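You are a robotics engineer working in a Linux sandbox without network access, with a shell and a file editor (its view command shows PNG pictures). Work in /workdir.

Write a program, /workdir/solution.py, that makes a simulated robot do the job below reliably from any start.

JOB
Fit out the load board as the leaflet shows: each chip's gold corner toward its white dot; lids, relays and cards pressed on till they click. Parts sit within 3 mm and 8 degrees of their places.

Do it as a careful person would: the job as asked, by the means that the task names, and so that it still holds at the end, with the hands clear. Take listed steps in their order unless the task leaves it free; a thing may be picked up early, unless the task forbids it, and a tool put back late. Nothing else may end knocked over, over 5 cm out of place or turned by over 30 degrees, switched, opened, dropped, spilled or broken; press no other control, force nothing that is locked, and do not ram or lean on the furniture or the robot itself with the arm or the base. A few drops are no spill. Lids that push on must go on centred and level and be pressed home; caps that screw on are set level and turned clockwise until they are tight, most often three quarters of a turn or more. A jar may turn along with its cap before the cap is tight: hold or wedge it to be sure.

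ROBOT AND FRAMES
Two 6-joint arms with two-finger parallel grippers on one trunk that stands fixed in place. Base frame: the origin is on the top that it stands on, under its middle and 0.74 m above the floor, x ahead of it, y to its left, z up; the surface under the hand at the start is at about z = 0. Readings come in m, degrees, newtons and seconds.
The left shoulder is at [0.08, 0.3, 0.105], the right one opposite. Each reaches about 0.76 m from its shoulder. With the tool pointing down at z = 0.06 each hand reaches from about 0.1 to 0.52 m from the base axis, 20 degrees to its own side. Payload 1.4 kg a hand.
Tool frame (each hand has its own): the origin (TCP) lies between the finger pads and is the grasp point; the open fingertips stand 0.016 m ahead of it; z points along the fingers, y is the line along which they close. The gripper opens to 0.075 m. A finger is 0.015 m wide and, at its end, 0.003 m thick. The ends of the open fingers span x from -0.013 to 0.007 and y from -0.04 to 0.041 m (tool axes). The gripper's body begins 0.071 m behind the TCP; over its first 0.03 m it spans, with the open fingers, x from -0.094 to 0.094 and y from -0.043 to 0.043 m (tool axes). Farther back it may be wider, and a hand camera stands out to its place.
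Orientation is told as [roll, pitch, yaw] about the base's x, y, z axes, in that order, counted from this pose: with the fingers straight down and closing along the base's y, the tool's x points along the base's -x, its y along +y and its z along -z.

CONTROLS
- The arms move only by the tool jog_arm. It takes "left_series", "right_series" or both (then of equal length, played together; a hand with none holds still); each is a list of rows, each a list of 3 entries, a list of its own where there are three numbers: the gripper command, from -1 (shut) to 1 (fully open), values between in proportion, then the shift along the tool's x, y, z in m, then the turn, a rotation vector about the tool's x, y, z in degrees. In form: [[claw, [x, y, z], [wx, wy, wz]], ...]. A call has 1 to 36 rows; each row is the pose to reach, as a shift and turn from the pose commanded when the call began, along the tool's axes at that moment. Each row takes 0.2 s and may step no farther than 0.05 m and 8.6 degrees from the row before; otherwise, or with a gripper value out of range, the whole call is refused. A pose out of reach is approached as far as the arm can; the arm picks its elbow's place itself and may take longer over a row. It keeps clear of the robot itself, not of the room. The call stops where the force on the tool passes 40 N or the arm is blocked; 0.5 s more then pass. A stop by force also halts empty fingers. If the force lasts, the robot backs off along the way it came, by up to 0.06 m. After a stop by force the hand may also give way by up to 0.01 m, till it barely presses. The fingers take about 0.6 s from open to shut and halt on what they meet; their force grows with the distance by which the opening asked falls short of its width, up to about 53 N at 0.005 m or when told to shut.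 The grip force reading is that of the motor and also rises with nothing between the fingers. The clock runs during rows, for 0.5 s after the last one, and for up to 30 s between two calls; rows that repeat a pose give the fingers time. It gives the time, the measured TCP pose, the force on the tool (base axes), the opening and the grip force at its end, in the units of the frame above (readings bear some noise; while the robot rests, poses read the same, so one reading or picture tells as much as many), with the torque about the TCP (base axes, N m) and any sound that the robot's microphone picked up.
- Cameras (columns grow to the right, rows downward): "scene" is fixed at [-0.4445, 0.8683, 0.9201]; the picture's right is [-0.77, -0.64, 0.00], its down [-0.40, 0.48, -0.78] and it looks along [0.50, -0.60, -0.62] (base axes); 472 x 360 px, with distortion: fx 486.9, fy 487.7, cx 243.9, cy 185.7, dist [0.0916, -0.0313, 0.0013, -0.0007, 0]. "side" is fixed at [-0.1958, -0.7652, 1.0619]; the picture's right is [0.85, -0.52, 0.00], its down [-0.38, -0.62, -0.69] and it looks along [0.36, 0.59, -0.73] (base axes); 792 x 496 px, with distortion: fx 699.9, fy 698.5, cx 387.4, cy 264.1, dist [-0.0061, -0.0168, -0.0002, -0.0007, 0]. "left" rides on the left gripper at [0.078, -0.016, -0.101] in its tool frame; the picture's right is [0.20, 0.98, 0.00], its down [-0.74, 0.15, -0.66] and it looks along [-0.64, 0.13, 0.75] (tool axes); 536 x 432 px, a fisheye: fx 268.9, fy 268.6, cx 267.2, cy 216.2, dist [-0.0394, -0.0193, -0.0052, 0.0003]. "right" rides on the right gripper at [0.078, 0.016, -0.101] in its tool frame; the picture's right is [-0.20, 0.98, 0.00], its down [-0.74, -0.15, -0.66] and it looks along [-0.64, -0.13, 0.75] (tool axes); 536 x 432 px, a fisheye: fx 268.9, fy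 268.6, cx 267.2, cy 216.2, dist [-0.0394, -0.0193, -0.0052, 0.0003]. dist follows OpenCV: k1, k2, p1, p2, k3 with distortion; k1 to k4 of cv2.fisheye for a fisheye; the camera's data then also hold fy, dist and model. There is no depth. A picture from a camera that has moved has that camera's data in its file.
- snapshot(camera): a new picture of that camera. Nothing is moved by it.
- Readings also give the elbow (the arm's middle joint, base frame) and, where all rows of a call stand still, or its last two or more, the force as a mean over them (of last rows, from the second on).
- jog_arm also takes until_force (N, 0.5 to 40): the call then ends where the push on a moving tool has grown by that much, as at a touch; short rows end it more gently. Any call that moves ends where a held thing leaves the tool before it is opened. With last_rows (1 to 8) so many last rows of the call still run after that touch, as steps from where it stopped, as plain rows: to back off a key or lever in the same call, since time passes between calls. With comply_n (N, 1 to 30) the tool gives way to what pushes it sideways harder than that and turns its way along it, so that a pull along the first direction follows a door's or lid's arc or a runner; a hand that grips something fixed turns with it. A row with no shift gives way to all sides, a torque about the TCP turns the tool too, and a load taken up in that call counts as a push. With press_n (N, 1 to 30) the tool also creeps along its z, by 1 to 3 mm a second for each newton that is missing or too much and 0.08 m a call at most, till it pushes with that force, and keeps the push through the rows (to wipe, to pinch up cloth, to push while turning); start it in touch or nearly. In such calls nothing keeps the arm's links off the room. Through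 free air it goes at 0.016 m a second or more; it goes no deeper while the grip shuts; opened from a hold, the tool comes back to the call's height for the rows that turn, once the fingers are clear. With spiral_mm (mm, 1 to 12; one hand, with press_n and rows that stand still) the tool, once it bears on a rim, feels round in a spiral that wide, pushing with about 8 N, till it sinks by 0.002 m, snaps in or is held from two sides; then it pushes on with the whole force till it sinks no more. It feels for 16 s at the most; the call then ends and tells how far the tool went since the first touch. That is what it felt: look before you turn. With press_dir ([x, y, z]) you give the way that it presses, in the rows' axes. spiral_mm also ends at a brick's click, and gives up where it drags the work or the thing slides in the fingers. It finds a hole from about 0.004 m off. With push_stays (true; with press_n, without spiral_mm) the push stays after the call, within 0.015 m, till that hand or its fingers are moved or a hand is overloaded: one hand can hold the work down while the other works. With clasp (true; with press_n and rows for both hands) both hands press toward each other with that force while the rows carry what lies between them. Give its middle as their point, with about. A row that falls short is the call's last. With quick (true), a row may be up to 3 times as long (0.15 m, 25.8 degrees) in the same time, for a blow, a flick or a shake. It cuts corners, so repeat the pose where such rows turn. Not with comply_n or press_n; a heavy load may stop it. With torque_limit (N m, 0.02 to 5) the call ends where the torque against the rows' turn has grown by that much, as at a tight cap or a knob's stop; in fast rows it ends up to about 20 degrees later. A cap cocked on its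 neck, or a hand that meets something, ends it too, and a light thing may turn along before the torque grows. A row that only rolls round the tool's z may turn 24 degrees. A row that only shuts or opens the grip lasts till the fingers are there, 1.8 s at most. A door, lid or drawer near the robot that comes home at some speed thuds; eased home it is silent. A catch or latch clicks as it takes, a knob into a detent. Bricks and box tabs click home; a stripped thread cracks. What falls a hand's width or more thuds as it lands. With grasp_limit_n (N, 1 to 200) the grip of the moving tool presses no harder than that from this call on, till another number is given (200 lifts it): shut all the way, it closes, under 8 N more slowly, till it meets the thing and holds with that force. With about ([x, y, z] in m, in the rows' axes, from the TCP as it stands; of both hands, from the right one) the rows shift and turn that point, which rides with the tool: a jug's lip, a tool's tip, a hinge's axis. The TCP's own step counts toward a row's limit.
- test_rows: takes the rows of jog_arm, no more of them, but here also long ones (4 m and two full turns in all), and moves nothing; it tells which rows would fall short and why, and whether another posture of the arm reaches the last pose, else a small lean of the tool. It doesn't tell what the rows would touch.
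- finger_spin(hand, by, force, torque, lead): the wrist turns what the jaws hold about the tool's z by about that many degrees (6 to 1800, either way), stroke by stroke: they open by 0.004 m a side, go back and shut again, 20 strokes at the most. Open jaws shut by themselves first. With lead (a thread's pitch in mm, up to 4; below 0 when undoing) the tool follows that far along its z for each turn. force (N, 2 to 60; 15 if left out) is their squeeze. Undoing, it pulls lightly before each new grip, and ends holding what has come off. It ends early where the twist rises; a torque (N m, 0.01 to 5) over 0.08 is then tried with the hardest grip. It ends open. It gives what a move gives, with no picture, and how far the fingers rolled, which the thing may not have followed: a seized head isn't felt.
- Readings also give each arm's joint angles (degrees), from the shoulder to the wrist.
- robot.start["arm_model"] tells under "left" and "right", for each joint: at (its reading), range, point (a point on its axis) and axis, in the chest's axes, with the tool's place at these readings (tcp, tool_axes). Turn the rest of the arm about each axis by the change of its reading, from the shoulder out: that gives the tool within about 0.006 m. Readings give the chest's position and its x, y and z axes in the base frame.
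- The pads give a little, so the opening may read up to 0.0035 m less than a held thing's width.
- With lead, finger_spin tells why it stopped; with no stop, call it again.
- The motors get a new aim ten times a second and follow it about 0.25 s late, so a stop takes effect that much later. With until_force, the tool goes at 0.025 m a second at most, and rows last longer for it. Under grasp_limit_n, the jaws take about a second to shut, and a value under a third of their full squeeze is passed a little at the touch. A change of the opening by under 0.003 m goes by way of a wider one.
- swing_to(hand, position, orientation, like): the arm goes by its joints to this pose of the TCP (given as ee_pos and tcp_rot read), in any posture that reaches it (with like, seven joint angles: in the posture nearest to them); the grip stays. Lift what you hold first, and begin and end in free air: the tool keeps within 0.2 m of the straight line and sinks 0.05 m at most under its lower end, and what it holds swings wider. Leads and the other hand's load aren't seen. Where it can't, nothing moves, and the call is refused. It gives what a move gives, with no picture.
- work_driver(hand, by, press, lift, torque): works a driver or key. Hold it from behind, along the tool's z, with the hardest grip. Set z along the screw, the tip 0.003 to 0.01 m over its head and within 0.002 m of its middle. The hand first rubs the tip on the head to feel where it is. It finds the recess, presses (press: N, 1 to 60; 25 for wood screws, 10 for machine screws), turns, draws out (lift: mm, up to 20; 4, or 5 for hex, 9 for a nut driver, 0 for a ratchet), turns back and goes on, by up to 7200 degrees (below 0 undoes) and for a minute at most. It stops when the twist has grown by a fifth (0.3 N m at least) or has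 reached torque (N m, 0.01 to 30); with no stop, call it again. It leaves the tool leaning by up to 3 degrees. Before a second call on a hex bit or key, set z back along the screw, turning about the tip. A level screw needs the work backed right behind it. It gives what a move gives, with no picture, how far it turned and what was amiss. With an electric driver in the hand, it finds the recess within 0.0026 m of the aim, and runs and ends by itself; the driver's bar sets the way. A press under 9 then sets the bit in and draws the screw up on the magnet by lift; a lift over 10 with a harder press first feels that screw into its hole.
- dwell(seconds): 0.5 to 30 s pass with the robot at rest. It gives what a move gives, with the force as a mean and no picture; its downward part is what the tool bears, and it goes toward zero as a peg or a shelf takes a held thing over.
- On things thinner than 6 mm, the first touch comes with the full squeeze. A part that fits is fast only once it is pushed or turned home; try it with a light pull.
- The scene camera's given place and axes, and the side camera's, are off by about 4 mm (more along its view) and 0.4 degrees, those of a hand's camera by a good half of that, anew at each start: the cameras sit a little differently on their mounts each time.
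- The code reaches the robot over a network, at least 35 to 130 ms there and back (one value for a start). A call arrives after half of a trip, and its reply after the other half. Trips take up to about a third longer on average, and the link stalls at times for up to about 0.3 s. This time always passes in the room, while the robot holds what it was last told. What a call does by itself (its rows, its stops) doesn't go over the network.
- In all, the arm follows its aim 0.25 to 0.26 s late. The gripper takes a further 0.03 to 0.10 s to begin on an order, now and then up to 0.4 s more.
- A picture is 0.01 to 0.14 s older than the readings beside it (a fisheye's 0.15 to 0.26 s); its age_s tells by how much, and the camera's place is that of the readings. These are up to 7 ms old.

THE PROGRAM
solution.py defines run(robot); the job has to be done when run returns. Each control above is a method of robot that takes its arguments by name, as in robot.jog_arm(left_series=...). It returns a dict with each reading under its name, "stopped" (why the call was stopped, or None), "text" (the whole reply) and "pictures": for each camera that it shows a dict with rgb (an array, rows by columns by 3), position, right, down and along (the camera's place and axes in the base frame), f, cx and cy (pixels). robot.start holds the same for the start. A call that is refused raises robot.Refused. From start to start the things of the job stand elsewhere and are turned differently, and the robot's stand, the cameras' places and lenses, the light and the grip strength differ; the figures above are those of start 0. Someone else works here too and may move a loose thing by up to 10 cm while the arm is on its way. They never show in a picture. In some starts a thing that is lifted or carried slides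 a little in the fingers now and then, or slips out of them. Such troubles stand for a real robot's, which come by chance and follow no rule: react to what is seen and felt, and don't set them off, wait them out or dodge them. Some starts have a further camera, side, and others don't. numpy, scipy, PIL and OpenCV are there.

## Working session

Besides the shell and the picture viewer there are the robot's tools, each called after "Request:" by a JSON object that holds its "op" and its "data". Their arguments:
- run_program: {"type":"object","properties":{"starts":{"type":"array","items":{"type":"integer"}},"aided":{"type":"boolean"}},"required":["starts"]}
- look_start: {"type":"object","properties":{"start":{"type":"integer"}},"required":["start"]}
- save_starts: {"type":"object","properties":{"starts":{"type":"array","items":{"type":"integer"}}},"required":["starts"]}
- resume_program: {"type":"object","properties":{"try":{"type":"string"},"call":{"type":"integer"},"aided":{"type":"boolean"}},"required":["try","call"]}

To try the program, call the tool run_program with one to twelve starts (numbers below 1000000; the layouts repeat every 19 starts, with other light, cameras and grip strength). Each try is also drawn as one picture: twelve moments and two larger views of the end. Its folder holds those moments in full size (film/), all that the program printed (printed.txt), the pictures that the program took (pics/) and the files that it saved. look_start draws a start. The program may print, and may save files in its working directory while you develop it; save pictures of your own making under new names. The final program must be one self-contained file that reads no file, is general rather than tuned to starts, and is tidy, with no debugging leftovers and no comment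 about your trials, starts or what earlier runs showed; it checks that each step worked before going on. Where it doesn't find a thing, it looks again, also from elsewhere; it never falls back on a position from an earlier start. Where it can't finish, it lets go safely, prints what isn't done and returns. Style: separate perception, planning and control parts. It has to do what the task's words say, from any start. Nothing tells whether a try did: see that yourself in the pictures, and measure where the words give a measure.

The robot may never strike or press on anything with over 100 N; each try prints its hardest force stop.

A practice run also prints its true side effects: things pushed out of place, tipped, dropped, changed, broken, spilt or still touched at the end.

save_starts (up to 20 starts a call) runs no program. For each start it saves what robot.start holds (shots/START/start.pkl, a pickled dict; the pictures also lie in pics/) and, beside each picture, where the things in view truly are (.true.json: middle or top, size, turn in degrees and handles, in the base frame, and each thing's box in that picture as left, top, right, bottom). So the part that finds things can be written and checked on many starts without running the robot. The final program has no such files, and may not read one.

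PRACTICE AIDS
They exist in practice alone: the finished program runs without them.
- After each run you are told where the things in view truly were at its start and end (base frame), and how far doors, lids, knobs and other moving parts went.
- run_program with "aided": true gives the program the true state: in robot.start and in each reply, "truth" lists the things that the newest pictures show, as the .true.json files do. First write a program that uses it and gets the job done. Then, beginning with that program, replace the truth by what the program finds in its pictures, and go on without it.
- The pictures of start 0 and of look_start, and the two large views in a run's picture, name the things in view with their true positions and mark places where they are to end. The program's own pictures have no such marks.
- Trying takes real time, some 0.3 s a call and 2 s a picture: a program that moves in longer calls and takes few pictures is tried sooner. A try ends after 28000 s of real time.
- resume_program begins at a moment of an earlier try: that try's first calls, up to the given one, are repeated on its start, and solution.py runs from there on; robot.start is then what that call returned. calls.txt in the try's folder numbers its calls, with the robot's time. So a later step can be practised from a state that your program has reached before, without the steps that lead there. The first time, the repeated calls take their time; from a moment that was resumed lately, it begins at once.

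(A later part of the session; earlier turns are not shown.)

View /tmp/m.png

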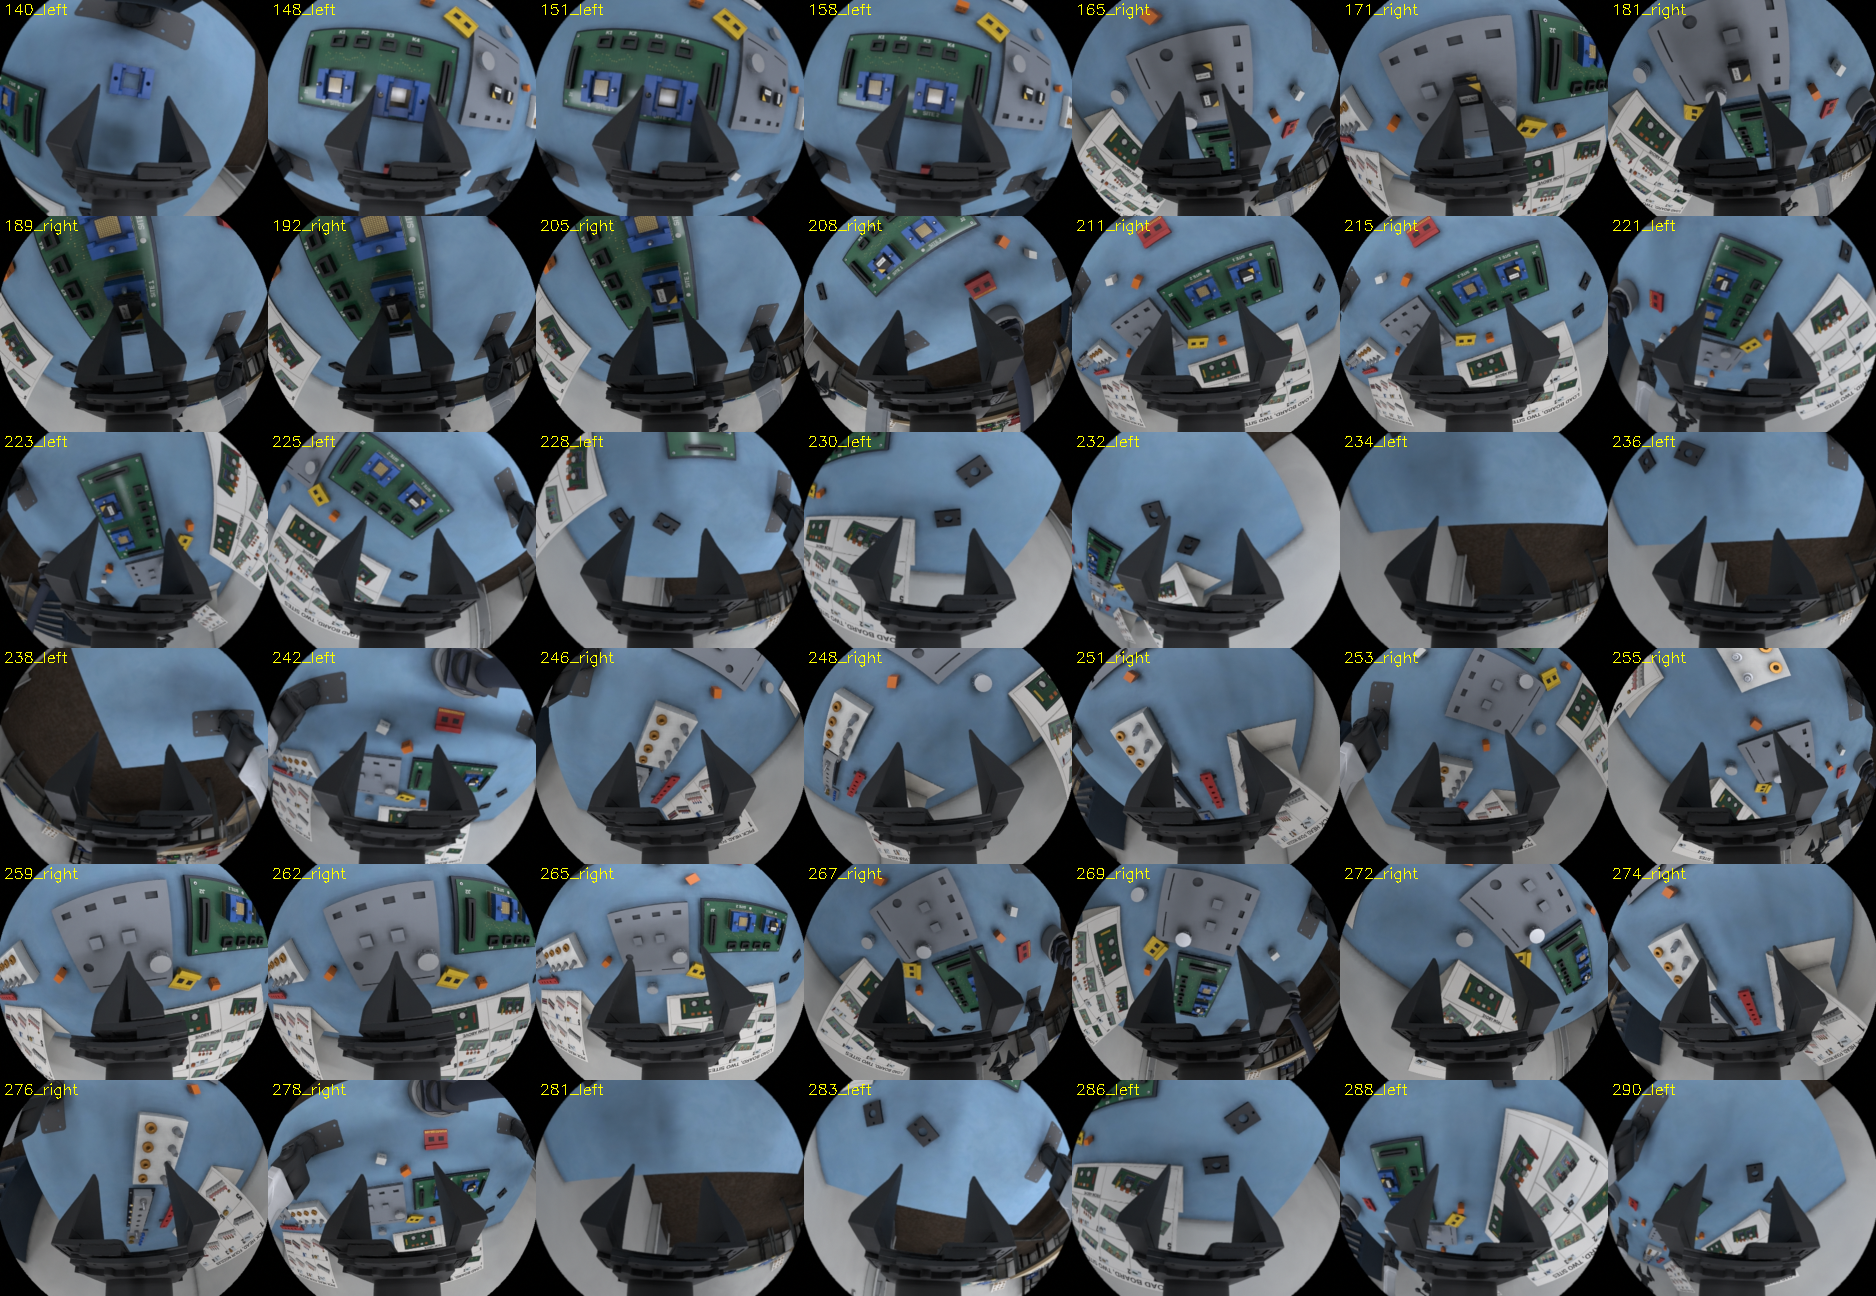

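```bash
cd /workdir; python - <<'E'
import cv2,numpy as np
d='runs/042_start70459/pics/'
r=lambda n:cv2.resize(cv2.imread(d+n+'.png')[40:250,130:400],None,fx=3,fy=3,interpolation=cv2.INTER_CUBIC)
g=lambda x:(255*(x/255.)**.7).astype(np.uint8)
cv2.imwrite('/tmp/m2.png',g(np.vstack([np.hstack([r('165_right'),r('171_right')]),np.hstack([r('181_right'),r('189_right')])])))
E
cat src/l_survey.py
```

```text
from k_arm import *


# ======================================================================================================================
# Control: the survey of the table
# ======================================================================================================================

BOARD_IN_SIGHT = 665.0


class Unfinished(Exception):
    """The job, or a step of it, cannot be done."""


class Part:
    """A part that has been found."""

    def __init__(self, kind, place):
        self.kind, self.pose = kind, place
        self.detours = 0

    @property
    def middle(self):
        return apply(self.pose, self.kind.shape.middle())


class Cell:
    """Both arms and what is known of the table."""

    def __init__(self, robot):
        self.calibration = Calibration({hand: read_mount(robot.start, hand) for hand in SIDES})
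        self.arms = {hand: Arm(robot, hand, self.calibration) for hand in SIDES}
        self.surroundings, self.heights = Surroundings(), assumed_heights()
        self.tray, self.loose, self.seated = None, [], {}
        self.hands, self.working = list(SIDES), set(SIDES)
        self.mishaps, self.felt = {hand: [] for hand in SIDES}, []

    @property
    def board(self):
        return self.calibration.board

    def seated_things(self, board=None):
        return [(step.kind.shape, (self.board if board is None else board) @ step.seat) for step in self.seated.values()]

    def things(self, without=None):
        """The shapes and poses of all that is known to be on the table."""
        things = [(shape, place) for shape, place in ((BOARD, self.board), (TRAY, self.tray)) if place is not None]
        return things + self.seated_things() + [(part.kind.shape, part.pose) for part in self.loose if part is not without]

    def missing(self, kind):
        """How many parts of a kind are neither seated nor known to lie somewhere."""
        return (sum(step.kind is kind and step.name not in self.seated for step in STEPS)
                - sum(part.kind is kind for part in self.loose))

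    def terrain(self, without=None):
        return Terrain(self.heights, self.things(without) + self.felt)

    def free_spots(self, without=None):
        return free_spots(self.surroundings, self.terrain(without), self.board, 16)

    def spaces(self, without=None):
        terrain = self.terrain(without)
        return {hand: Space(hand, self.calibration, terrain, self.mishaps[hand]) for hand in SIDES}

    def travel(self, hand, joints, load=np.zeros((0, 3)), without=None):
        """Takes an arm to a posture through free air, after parking the other."""
        spaces = self.spaces(without)
        for other in self.working - {hand}:
            self._travel(spaces[other], parked_joints(other))
        self.working = {hand}
        self._travel(spaces[hand], joints, load)

    def _travel(self, space, joints, load=np.zeros((0, 3))):
        arm = self.arms[space.hand]
        opening = max(arm.opening, arm.opening_asked)
        way, clearance = space.route(arm.joints, joints, opening, load)
        if clearance < -10 or not space.admits(joints, opening):
            raise Stopped("no clear way")
        arm.follow(way)

    def look_from(self, hand, joints):
        self.travel(hand, joints)
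        if self.arms[hand].opening_asked < FULL_OPENING:
            self.arms[hand].set_opening(FULL_OPENING)
        return self.arms[hand].look()

    def park(self):
        for hand in sorted(self.working):
            self._travel(self.spaces()[hand], parked_joints(hand))
        self.working = set()


class Survey:
    """Calibrates the arms on the board and looks over the table."""

    def __init__(self, cell):
        self.cell, self.calibration = cell, cell.calibration
        self.views, self.sighted, self.traces, self.misses, self.decoys = [], [], [], [], []
        spaces = cell.spaces()
        self.viewpoints = {hand: [joints for joints in viewpoints(hand)
                                  if spaces[hand].travel_clearance(joints, FULL_OPENING, np.zeros((0, 3))) > 5]
                           for hand in SIDES}

    def take(self, hand, joints):
        self.views.append(self.cell.look_from(hand, joints))
        return self.views[-1]

    def relocate(self):
        for view in self.views:
            self.calibration.locate(view)

    def imagined(self, hand, joints):
        """A view as it would be from a posture, without its picture."""
        view = copy.copy(next(view for view in self.views if view.hand == hand))
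        view.camera = self.calibration.tool(hand, joints) @ self.calibration.mount(hand)
        view.to_camera = invert(view.camera)
        return view

    def find_board(self):
        for swing in (20, -15, 50):
            for hand, side in SIDES.items():
                self.take(hand, np.array([-side * swing, -15, 92, 78, 0, 0.0]))
            spots = blob_spots(colour_map(self.views, "green", BOARD_TOP), 124, 250, 1, MAP_CELLS[..., 0] < 400)
            if len(spots) and any(view.shows(spots[0] + flat_offsets(120, 30)).mean() > 0.6 for view in self.views):
                self.calibration.board = shift(*spots[0][:2], BOARD_TOP)
                return
        raise Unfinished("the board was not found")

    def board_share(self, view):
        """How much of the board a view shows from near enough."""
        spots = apply(self.cell.board, lattice(np.linspace(-60, 60, 4), np.linspace(-120, 120, 7), [0]))
        return view.shows(spots).mean() * (norm(view.eye - self.cell.board[:3, 3]) < 470)

    def sight(self, view):
        """Adds a view of the board to the calibration."""
        if view not in self.sighted and self.board_share(self.calibration.locate(view)) > 0.45:
            fit = sight_board(view, self.cell.board, self.calibration.doubt(view))
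            if fit is not None:
                self.calibration.add_board(view, fit)
                self.sighted.append(view)

    def calibration_postures(self, hand, count):
        """The postures with the board well in sight that tell most about the arm's errors."""
        options = []
        for joints in self.viewpoints[hand]:
            view = self.imagined(hand, joints)
            if self.board_share(view) > 0.7:
                camera, twists = self.calibration.camera_jacobian(hand, joints)
                noise = POSE_NOISE * max(1, norm(view.eye - self.cell.board[:3, 3]) / 260) ** 2
                options.append((joints, (adjoint(invert(camera)) @ twists) / noise[:, None]))
        information, chosen = np.diag(ERROR_SPREADS ** -2), []
        for _ in range(min(count, len(options))):
            gains = [np.linalg.slogdet(information + rows.T @ rows)[1] for _, rows in options]
            joints, rows = options.pop(int(np.argmax(gains)))
            information += rows.T @ rows
            chosen.append(joints)
        return chosen

    def covering_postures(self, wanted, count, views):
        """Postures that add most to the sight of the wanted spots in these views, as pairs of hand and joints."""
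        def worth(view):
            return view.shows(wanted) * np.clip((340 / norm(wanted - view.eye)) ** 2 - 0.25, 0, 1)

        options = [(hand, joints) for hand in self.cell.hands for joints in self.viewpoints[hand] if joints[4] == 0]
        worths = np.array([worth(self.imagined(*option)) for option in options])
        cover, chosen = sum((worth(view) for view in views), np.zeros(len(wanted))), []
        while len(chosen) < count:
            gains = (np.exp(-1.5 * cover) * (1 - np.exp(-1.5 * worths))).mean(1)
            if gains.max() < 0.006:
                break
            chosen.append(options[gains.argmax()])
            cover += worths[gains.argmax()]
            worths[gains.argmax()] = 0
        return chosen

    def in_turn(self, hand, postures):
        """The postures in an order that keeps the way short."""
        postures, here = list(postures), self.cell.arms[hand].joints
        while postures:
            here = postures.pop(int(np.argmin([norm((joints - here) * (2, 1, 1, 1, 1, 1)) for joints in postures])))
            yield here

    def calibrate_hand(self, hand):
        """Sights the board from several postures; a picture in which it is missed is tried again with what is learnt."""
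        postures = self.calibration_postures(hand, 12)
        for batch in (postures[:6], postures[6:]):
            for joints in self.in_turn(hand, batch):
                self.sight(self.take(hand, joints))
            own = [view for view in self.views if view.hand == hand]
            for view in own:
                self.sight(view)
            if self.calibration.knows(hand):
                break
        self.calibration.add_fingers(hand, fit_fingers(own, self.calibration.mount(hand)))
        self.relocate()

    def calibrate(self):
        cell = self.cell
        cell.hands = [hand for hand in reversed(SIDES) if norm((cell.board[:3, 3] - arm_base(hand))[:2]) < BOARD_IN_SIGHT]
        for hand in cell.hands:
            self.calibrate_hand(hand)
        cell.hands = [hand for hand in cell.hands if self.calibration.knows(hand)]
        self.views = [view for view in self.views if view.hand in cell.hands]
        if not cell.hands:
            raise Unfinished("the board was not found")

    def overlook(self, wanted, count, views=()):
        """Takes pictures that, with the given ones, show the wanted spots; returns the new ones."""
        chosen, before = self.covering_postures(wanted, count, views), len(self.views)
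        for hand in sorted(SIDES, key=lambda hand: hand not in self.cell.working):
            for joints in self.in_turn(hand, [joints for owner, joints in chosen if owner == hand]):
                self.take(hand, joints)
        return self.views[before:]

    def work_area(self):
        spots = lattice(np.arange(10, 620, 25), np.arange(-560, 561, 25) + self.cell.board[1, 3], [0])
        return spots[np.min([norm(spots - arm_base(hand)) for hand in self.cell.hands], 0) < 660]

    def map_surroundings(self):
        """Works out the heights of all that is not one of the known things."""
        cell = self.cell
        self.traces += cell.things()
        cell.surroundings = Surroundings()
        for view in self.views:
            cell.surroundings.add(view, self.traces)
        cell.heights = cell.surroundings.heights(cell.board)

    def find(self, kind, views, area, least=FAIR_MATCH, **options):
        """Adds the missing parts of a kind that these pictures show to the loose ones."""
        cell = self.cell
        matches = find_parts(kind, views, cell.board, cell.tray, area, cell.missing(kind), cell.things() + self.decoys, **options)
        log(' find', kind.name, [(round(float(m.quality), 2), apply(m.pose, kind.shape.middle()).round().tolist(), round(float(m.pose[2, 2]), 2)) for m in matches]) if options or any(m.quality < GOOD_MATCH for m in matches) or len(matches) < cell.missing(kind) else 0  #D
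        cell.loose += [Part(kind, match.pose) for match in matches if match.quality > least]

    def hunt(self, kind, last_place=None, views=()):
        """Looks for the missing parts of a kind: in the pictures at hand, round a last place, then all over the table."""
        cell, views = self.cell, list(views)
        rounds = [(self.work_area(), 14, True, GOOD_MATCH), (self.work_area(), 0, True, FAIR_MATCH)]
        if last_place is not None:
            spot = apply(last_place, kind.shape.middle()) * (1, 1, 0)
            near, distances = spot + flat_offsets(130, 26), norm(MAP_CELLS - spot)
            rounds = [(near, 0, distances < 140, GOOD_MATCH), (near, 3, distances < 170, GOOD_MATCH)] + rounds
        for wanted, count, area, least in rounds:
            if cell.missing(kind) and count:
                views += self.overlook(wanted, count, views)
            if cell.missing(kind) and views:
                self.find(kind, views, area & cell.surroundings.open_area(), least, thorough=True, last_place=last_place)
        if cell.missing(kind):
            self.decoys = []
        self.map_surroundings()

    def hunt_afresh(self, kind):
        self.cell.loose = [part for part in self.cell.loose if part.kind is not kind]
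        self.hunt(kind)

    def seek(self, part, view):
        """Looks for a part that is not where it was thought to be. A place that has misled twice is passed over."""
        if any(norm(part.middle - spot) < 12 for spot in self.misses):
            self.decoys.append((part.kind.shape, part.pose))
        self.misses.append(part.middle)
        self.cell.loose.remove(part)
        self.hunt(part.kind, part.pose, [view])

    def run(self):
        cell = self.cell
        self.find_board()
        self.calibrate()
        self.overlook(self.work_area(), 16, self.views)
        for view in self.views:
            self.sight(view)
        self.relocate()
        tray = find_tray(self.views, cell.board)
        cell.tray = tray.pose if tray.quality > FAIR_MATCH else None
        self.map_surroundings()
        for kind in KINDS:
            self.find(kind, self.views, cell.surroundings.open_area())
        self.map_surroundings()
```

View /tmp/m2.png

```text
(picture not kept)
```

```bash
cd /workdir; cat src/m_handling.py
```

```text
from l_survey import *


# ======================================================================================================================
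# Control: taking a part, setting it down and seating it
# ======================================================================================================================

DOWN = np.array([0.0, 0.0, -1.0])
CLICK = "heard: snap"
PRESS_STEP, PRESS_STEPS, DRAG_FORCE = 4.0, 7, 4.5
ENTERED = 2.8
LIGHT_GRIP, FULL_GRIP = 2.5, 200.0


class Lost(Exception):
    """A part is not where it was thought to be."""


def press_till_click(arm, point, floor):
    """Pushes down at a point, harder and harder, till a catch takes or the tool sinks under a floor; tells whether it took."""
    for _ in range(PRESS_STEPS):
        if CLICK in arm.sounds or arm.tool[2, 3] < floor:
            break
        arm.push(point, PRESS_STEP * DOWN)
        log('   press', arm.tool[:3, 3], arm.reply[arm.hand + '_wrist_force'], CLICK in arm.sounds)  #D
    return CLICK in arm.sounds


class Errand:
    """Work of one hand on one part."""

    def __init__(self, cell, part, hand):
        self.cell, self.part, self.kind, self.hand, self.arm = cell, part, part.kind, hand, cell.arms[hand]
        self.view, self.aim = None, self.arm.tool

    @property
    def dropped(self):
        return False

    def travel(self, tool):
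        self.cell.travel(self.hand, self.cell.calibration.joints(self.hand, tool))

    def rise(self, height):
        """Lifts the tool straight up, as far as the arm reaches."""
        def reaches(tool):
            joints = self.cell.calibration.joints(self.hand, tool)
            return min(joint_margin(joints), robot_clearance(self.hand, joints, np.vstack([BODY_SKIN, fingers]))) > 0

        fingers = finger_skin(self.arm.opening)
        tools = [shift(z=step) @ self.arm.tool for step in np.linspace(height, 0, 8)]
        self.arm.straight(next(filter(reaches, tools), tools[-1]))

    def give_up(self):
        self.arm.relax()
        self.rise(np.clip(70 - self.arm.tool[2, 3], 10, 40))

    def let_go(self):
        self.arm.rest()

    def inspect(self, tool, opening):
        """Looks at the part from close by; tells whether it lies about as it was thought to."""
        self.arm.set_opening(opening)
        self.travel(tool)
        self.view, before = self.arm.look(), self.part.pose
        match = look_closely(self.kind, self.view, before, self.cell.things(self.part))
        log(' inspect', match.quality, tw(invert(before) @ match.pose) if match.pose is not None else '')  #D
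        show('inspect ' + self.kind.name, self.view, (self.kind.shape, before if match.pose is None else match.pose, self.cell.things(self.part), False))  #D
        if match.quality < FAIR_MATCH:
            raise Lost(f"the {self.kind.name} is not where it was seen")
        self.part.pose = match.pose
        return norm(match.pose[:3, 3] - before[:3, 3]) < 8 and angle_between(match.pose, before) < 6


class Touching(Errand):
    """Presses on a part or drags it with the fingertips."""

    def __init__(self, cell, part, touch):
        super().__init__(cell, part, touch.hand)
        self.touch = touch

    def drag(self):
        before, way, self.aim = self.part.middle, self.touch.way, self.touch.tool
        self.part.detours += 1
        if not self.inspect(shift(z=LIFT + 10) @ self.touch.tool, self.touch.opening):
            return
        tool = pose(position=self.part.middle - before) @ self.touch.tool
        self.arm.straight(shift(z=12) @ tool, shift(z=5) @ tool)
        self.arm.settle(shift(z=5) @ tool, 1.2)
        self.arm.straight(shift(z=-3) @ tool, step=3, free=False)
        log(' touched', tw(invert(tool) @ self.arm.tool), self.arm.reply[self.hand + '_wrist_force'])  #D
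        self.part.pose = pose(position=self.draw(tool, way) * unit(way)) @ self.part.pose
        self.arm.relax()
        self.rise(LIFT + 10)

    def draw(self, start, way):
        """Bears lightly on the part and pulls as hard as it takes to move it along a way; tells how far it went."""
        done, pull = 0.0, 2.0
        while done < norm(way) - 3 and pull < 2 * DRAG_FORCE:
            tool = pose(position=min(done + 14, norm(way) + 2) * unit(way)) @ start
            lead = self.arm.deflection(apply(self.arm.tool, (0, 0, TIP_INNER[2])), DRAG_FORCE * DOWN + pull * unit(way))
            self.arm.follow([self.cell.calibration.joints(self.hand, tool) + lead], free=False)
            before, done = done, (self.arm.tool - start)[:3, 3] @ unit(way)
            pull += 1.0 * (done < before + 8)
            log(' dragged', done, pull, (self.arm.tool - start)[:3, 3], way, self.arm.reply[self.hand + '_wrist_force'])  #D
        return done

    def press(self):
        """Presses a part home; tells whether it clicked."""
        tool = self.touch.tool
        self.arm.set_opening(self.touch.opening)
        self.travel(shift(z=LIFT) @ tool)
        self.view = self.arm.look()
        board = locate_board(self.view, self.cell.board, self.cell.things()[1:])
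        tool = (self.cell.board if board is None else board) @ invert(self.cell.board) @ tool
        self.arm.straight(shift(z=14) @ tool)
        self.arm.settle(shift(z=14) @ tool, 0.8)
        self.arm.sounds = ""
        self.arm.straight(shift(z=-3) @ tool, step=3, free=False)
        clicked = press_till_click(self.arm, apply(self.arm.tool, (0, 0, TIP_INNER[2])), tool[2, 3] - 5)
        self.arm.relax()
        self.rise(LIFT + 10)
        return clicked


class Handling(Errand):
    """Takes a part and brings it to its seat or to a place on the way."""

    def __init__(self, cell, part, move):
        super().__init__(cell, part, move.hand)
        self.move, self.grip, self.width = move, move.grip.frame, move.grip.hold.width
        self.board, self.origin, self.first_grip, self.gripping = cell.board, part.pose, self.grip, False

    @property
    def held(self):
        """The part's pose while it is in the hand."""
        return self.arm.tool @ invert(self.grip)

    @property
    def holding(self):
        return self.gripping and self.arm.opening > self.width - 5

    @property
    def dropped(self):
        return self.gripping and not self.holding

    def check_hold(self):
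        self.part.pose = self.held
        if not self.holding:
            raise Lost(f"the {self.kind.name} slipped out of the fingers")

    def carry(self, place):
        """Takes the part through free air to a pose."""
        load = apply(invert(self.grip), self.kind.shape.outline())
        self.cell.travel(self.hand, self.cell.calibration.joints(self.hand, place @ self.grip), load, self.part)
        self.check_hold()

    def approach(self):
        self.aim = self.part.pose @ self.move.skew @ self.grip
        return self.inspect(look_pose(self.aim), self.move.opening)

    def take(self):
        place = self.part.pose @ self.move.skew
        self.origin = place
        tool, rise = place @ self.grip, rise_over(self.cell.terrain(self.part), self.kind, place)
        self.arm.straight(shift(z=14) @ tool, shift(z=7) @ tool, shift(z=3) @ tool, shift(z=1) @ tool)
        self.arm.settle(tool, 0.8)
        log(' down', tw(invert(tool) @ self.arm.tool))  #D
        if self.arm.tool[2, 3] > tool[2, 3] + 3.5 or norm(self.arm.tool[:3, 3] - tool[:3, 3]) > 5:
            raise Stopped("the fingers met something")
        self.arm.set_opening(0)
        log(' closed', self.arm.opening, tw(invert(tool) @ self.arm.tool))  #D
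        if not -4.5 < self.arm.opening - self.width < 2.5 + angle_between(self.move.skew, np.eye(4)) / 3:
            raise Stopped("the fingers missed the part")
        slide = to_twist(invert(tool) @ self.arm.tool) * (1, 0, 1, 0, 1, 0)
        self.grip = self.first_grip = self.grip @ from_twist(slide)
        self.gripping = True
        self.rise(rise + 6)
        self.check_hold()

    def sight_held(self, swung=False):
        """Takes a picture and learns from it how the part sits in the fingers."""
        self.view = self.arm.look()
        keep('held', (self.kind, self.view, self.held))  #D
        others = [(BOARD, self.board)] + self.cell.seated_things(self.board)
        match = locate_held(self.kind, self.view, self.held, others, swung)
        log('  held', match.quality, 0, tw(invert(self.arm.tool @ pose(position=PAD_MIDDLE)) @ match.pose @ invert(self.held) @ self.arm.tool @ pose(position=PAD_MIDDLE)))  #D
        if match.quality > POOR_MATCH:
            taken = self.arm.tool @ invert(self.first_grip)
            place = at_likely_distance(self.view, taken, match.pose) if is_small(self.kind) else match.pose
            log('  clipped', (place - match.pose)[:3, 3]) if norm((place - match.pose)[:3, 3]) > 0.3 else 0  #D
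            self.grip = invert(place) @ self.arm.tool

    def release(self, rise):
        self.arm.relax()
        self.part.pose, self.gripping = self.held, False
        self.arm.set_opening(self.arm.opening + RELEASE_GAP + 1)
        self.rise(rise)

    def set_down(self, place):
        rise, self.aim = rise_over(self.cell.terrain(self.part), self.kind, place), place @ self.grip
        self.carry(shift(z=rise) @ place)
        self.sight_held()
        show('stage ' + self.kind.name, self.view, (self.kind.shape, self.held, (), True))  #D
        self.arm.straight(shift(z=9) @ place @ self.grip)
        self.arm.settle(shift(z=9) @ place @ self.grip, 2, 1)
        self.arm.straight(shift(z=-4) @ place @ self.grip, step=3, free=False)
        log(' set down', tw(invert(place) @ self.held), (self.held - place)[:3, 3])  #D
        self.check_hold()
        if self.held[2, 3] - place[2, 3] > 7:
            self.cell.felt.append((self.kind.shape, place))
            raise Stopped("the spot is taken")
        self.release(rise + 10)
        self.part.pose = settled(self.kind, pose(position=(self.part.pose - place)[:3, 3] * (1, 1, 0)) @ place)

    def swivel(self):
        """Turns a card in a light grip till it hangs straight from the fingers, with its foot against a wall."""
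        cost, wall = best_wall(self.cell.spaces(self.part)[self.hand], self.kind, self.grip)
        log('  wall', cost, None if wall is None else wall[:3, 3])  #D
        if wall is None:
            raise Stopped("there is no room to stand the card up")
        start = swivel_way(self.board @ wall, self.grip, [0])[0]
        self.carry(shift(z=LIFT + 4) @ start @ invert(self.grip))
        self.sight_held()
        self.sight_board()
        show('before swivel', self.view, (self.kind.shape, self.held, (), True), (BOARD, self.board, self.cell.seated_things(self.board) + [(self.kind.shape, self.held)], False), z=1.6)  #D
        away, tilt = (self.board @ wall)[:3, 1], abs(tilt_of(self.grip))
        shares = np.linspace(0, 1 + SPRING_BACK / max(tilt, SPRING_BACK), 12)
        way = swivel_way(self.board @ wall, self.grip, shares)
        self.arm.straight(pose(position=8 * away - 2 * DOWN) @ way[0])
        self.arm.set_opening(0, grasp_limit_n=LIGHT_GRIP)
        log('  loosened', self.offset(wall), self.arm.opening, self.arm.reply[self.hand + '_grip_force'])  #D
        try:
            self.arm.straight(*[pose(position=-4 * away + (7 - 10 * min(share, 1)) * DOWN) @ tool
                                for tool, share in zip(way, shares)], free=False)
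            log('  swung', (self.arm.tool - way[-1])[:3, 3], self.arm.opening, self.arm.reply[self.hand + '_grip_force'])  #D
            self.arm.relax()
        finally:
            self.arm.set_opening(0, grasp_limit_n=FULL_GRIP)
        self.grip = swivelled(self.grip)
        self.arm.straight(*[pose(position=5 * away - height * DOWN) @ self.arm.tool for height in (4, 20)])
        self.sight_held(swung=True)
        log('  tilt', tilt_of(self.grip), apply(self.grip, PAD_MIDDLE), 'true', truth(self.arm.robot, self.kind))  #D
        show('after swivel', self.view, (self.kind.shape, self.held, (), True), z=2.5)  #D
        self.check_hold()
        if abs(tilt_of(self.grip)) > tilt / 2:
            self.cell.mishaps[self.hand].append(start)

    def sight_board(self):
        """Learns from the last picture where the board is, as this hand sees it."""
        board = locate_board(self.view, self.board, self.cell.seated_things(self.board) + [(self.kind.shape, self.held)])
        log('  board', None if board is None else tw(invert(self.board) @ board))  #D
        self.board = self.board if board is None else board

    def offset(self, seat):
        """Where the held part is, from its seat, in the board's axes."""
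        return (invert(self.board) @ self.held - seat)[:3, 3]

    def over(self, seat, height):
        """The tool's pose with the part at a height over its seat."""
        return self.board @ shift(z=height) @ seat @ self.grip

    def line_up(self, seat, height):
        """Brings the part to a height right over its seat, as seen in pictures of both."""
        for looks in range(1, 5):
            self.sight_held()
            self.sight_board()
            others = self.cell.seated_things(self.board) + [(self.kind.shape, self.held)]  #D
            show('seat ' + self.kind.name, self.view, (self.kind.shape, self.held, (), True), (BOARD, self.board, others, False), z=1.6)  #D
            tool = self.over(seat, height)
            space = self.cell.spaces(self.part)[self.hand]
            if not space.admits(space.joints(self.over(seat, 0)), self.width):
                raise Stopped("the part has turned in the fingers")
            before = norm(self.offset(seat)[:2])
            for tolerance in (0.45, 0.6, 0.9, 1.3, 1.8):
                offset = self.offset(seat) - (0, 0, height)
                if norm(offset[:2]) > tolerance or offset[2] > 1.5 + tolerance or angle_between(self.arm.tool, tool) > 1:
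                    self.arm.straight(shift(z=4) @ tool, tool)
                    log('  now', self.offset(seat), angle_between(self.arm.tool, tool))  #D
            self.check_hold()
            if looks > 1 and before < 1.5:
                break
        if norm(self.offset(seat)[:2]) > 5:
            raise Stopped("the part cannot be brought over its seat")

    def lies_under(self, seat, height):
        """Whether the part is in line with its seat and less than a height over it."""
        offset = self.offset(seat)
        return offset[2] < height and norm(offset[:2]) < 3.5

    def has_entered(self, seat, height):
        return CLICK in self.arm.sounds or self.lies_under(seat, height)

    def push_till_under(self, seat, height, steps):
        for _ in range(steps):
            if not self.lies_under(seat, height):
                self.arm.push(self.held[:3, 3], PRESS_STEP * DOWN)
                log('  pushed', self.offset(seat), self.arm.reply[self.hand + '_wrist_force'])  #D

    def push_home(self, seat):
        """Pushes a part that has entered its seat all the way in; tells whether it got there."""
        self.arm.straight(self.over(seat, -3), step=6, free=False)
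        log('  home', self.offset(seat), self.arm.reply[self.hand + '_wrist_force'])  #D
        if self.kind.clicks and not press_till_click(self.arm, self.held[:3, 3], self.over(seat, -3)[2, 3]):
            return False
        self.push_till_under(seat, 1.2, 2 if self.kind.clicks else 3)
        return CLICK in self.arm.sounds or self.lies_under(seat, 3)

    def insert(self, seat, entry, spiral):
        """Lowers the part into its seat, feeling for the way past the rim or pins if need be; tells whether it is home."""
        self.arm.sounds = ""
        self.arm.straight(self.over(seat, max(-2, entry - 9)), step=3, free=False)
        log('  in', self.offset(seat), entry, self.arm.reply[self.hand + '_wrist_force'])  #D
        self.push_till_under(seat, entry - ENTERED, 1)
        if self.has_entered(seat, entry - ENTERED) and self.push_home(seat):
            return True
        self.check_hold()
        self.arm.relax()
        self.arm.feel_round(DOWN, 5, spiral)
        log('  spiral', self.offset(seat), self.arm.reply[self.hand + '_wrist_force'])  #D
        self.check_hold()
        return self.has_entered(seat, entry - ENTERED / 2) and self.push_home(seat)

    def seat(self, step):
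        """Puts the part in its seat and lets go; tells whether it clicked."""
        seat = invert(self.cell.board) @ self.move.goal
        entry = self.kind.entry - step.seat[2, 3]
        for _ in range(3 if self.kind in CARDS else 0):
            tools = [self.over(seat, 2), self.over(seat, entry + 12)]
            strain = posture_cost(self.cell.spaces(self.part)[self.hand], tools, self.width)
            if abs(tilt_of(self.grip)) > (SLIGHT_TILT if strain < np.inf else SPRING_BACK):
                self.swivel()
        self.aim = self.move.goal @ self.grip
        self.carry(self.board @ shift(z=entry + 12) @ seat)
        for attempt in range(3):
            self.line_up(seat, entry + 2.5)
            if self.insert(seat, entry, 4 + 1.5 * attempt):
                break
            self.arm.relax()
            if self.kind.clicks and attempt and self.has_entered(seat, entry - ENTERED):
                break
            self.arm.straight(self.over(seat, entry + 8))
        else:
            raise Stopped("the part does not go in")
        self.release(entry + 24)
        log('  released', (invert(self.board) @ self.part.pose - seat)[:3, 3], CLICK in self.arm.sounds)  #D
        self.part.pose = self.cell.board @ seat
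        return CLICK in self.arm.sounds

    def give_up(self):
        """Leaves the part in a safe place and takes the hand away."""
        if self.gripping:
            self.part.pose = self.held
        if not self.holding:
            if self.arm.opening > 3:
                self.arm.set_opening(max(self.move.opening, self.arm.opening))
            super().give_up()
            return
        self.arm.relax()
        self.rise(max(0, rise_over(self.cell.terrain(self.part), self.kind, self.held)))
        place = refuge(self.cell.spaces(self.part)[self.hand], self.kind, self.move.grip._replace(frame=self.grip),
                       self.cell.free_spots(self.part))
        self.set_down(self.origin if place is None else place)

    def let_go(self):
        """Lowers the part straight down onto whatever is there, and opens the fingers."""
        if self.holding:
            gap = self.cell.terrain(self.part).clearance(apply(self.held, self.kind.shape.outline()), 0)
            self.arm.straight(shift(z=-gap - 3) @ self.arm.tool, free=False)
            self.release(LIFT)
```

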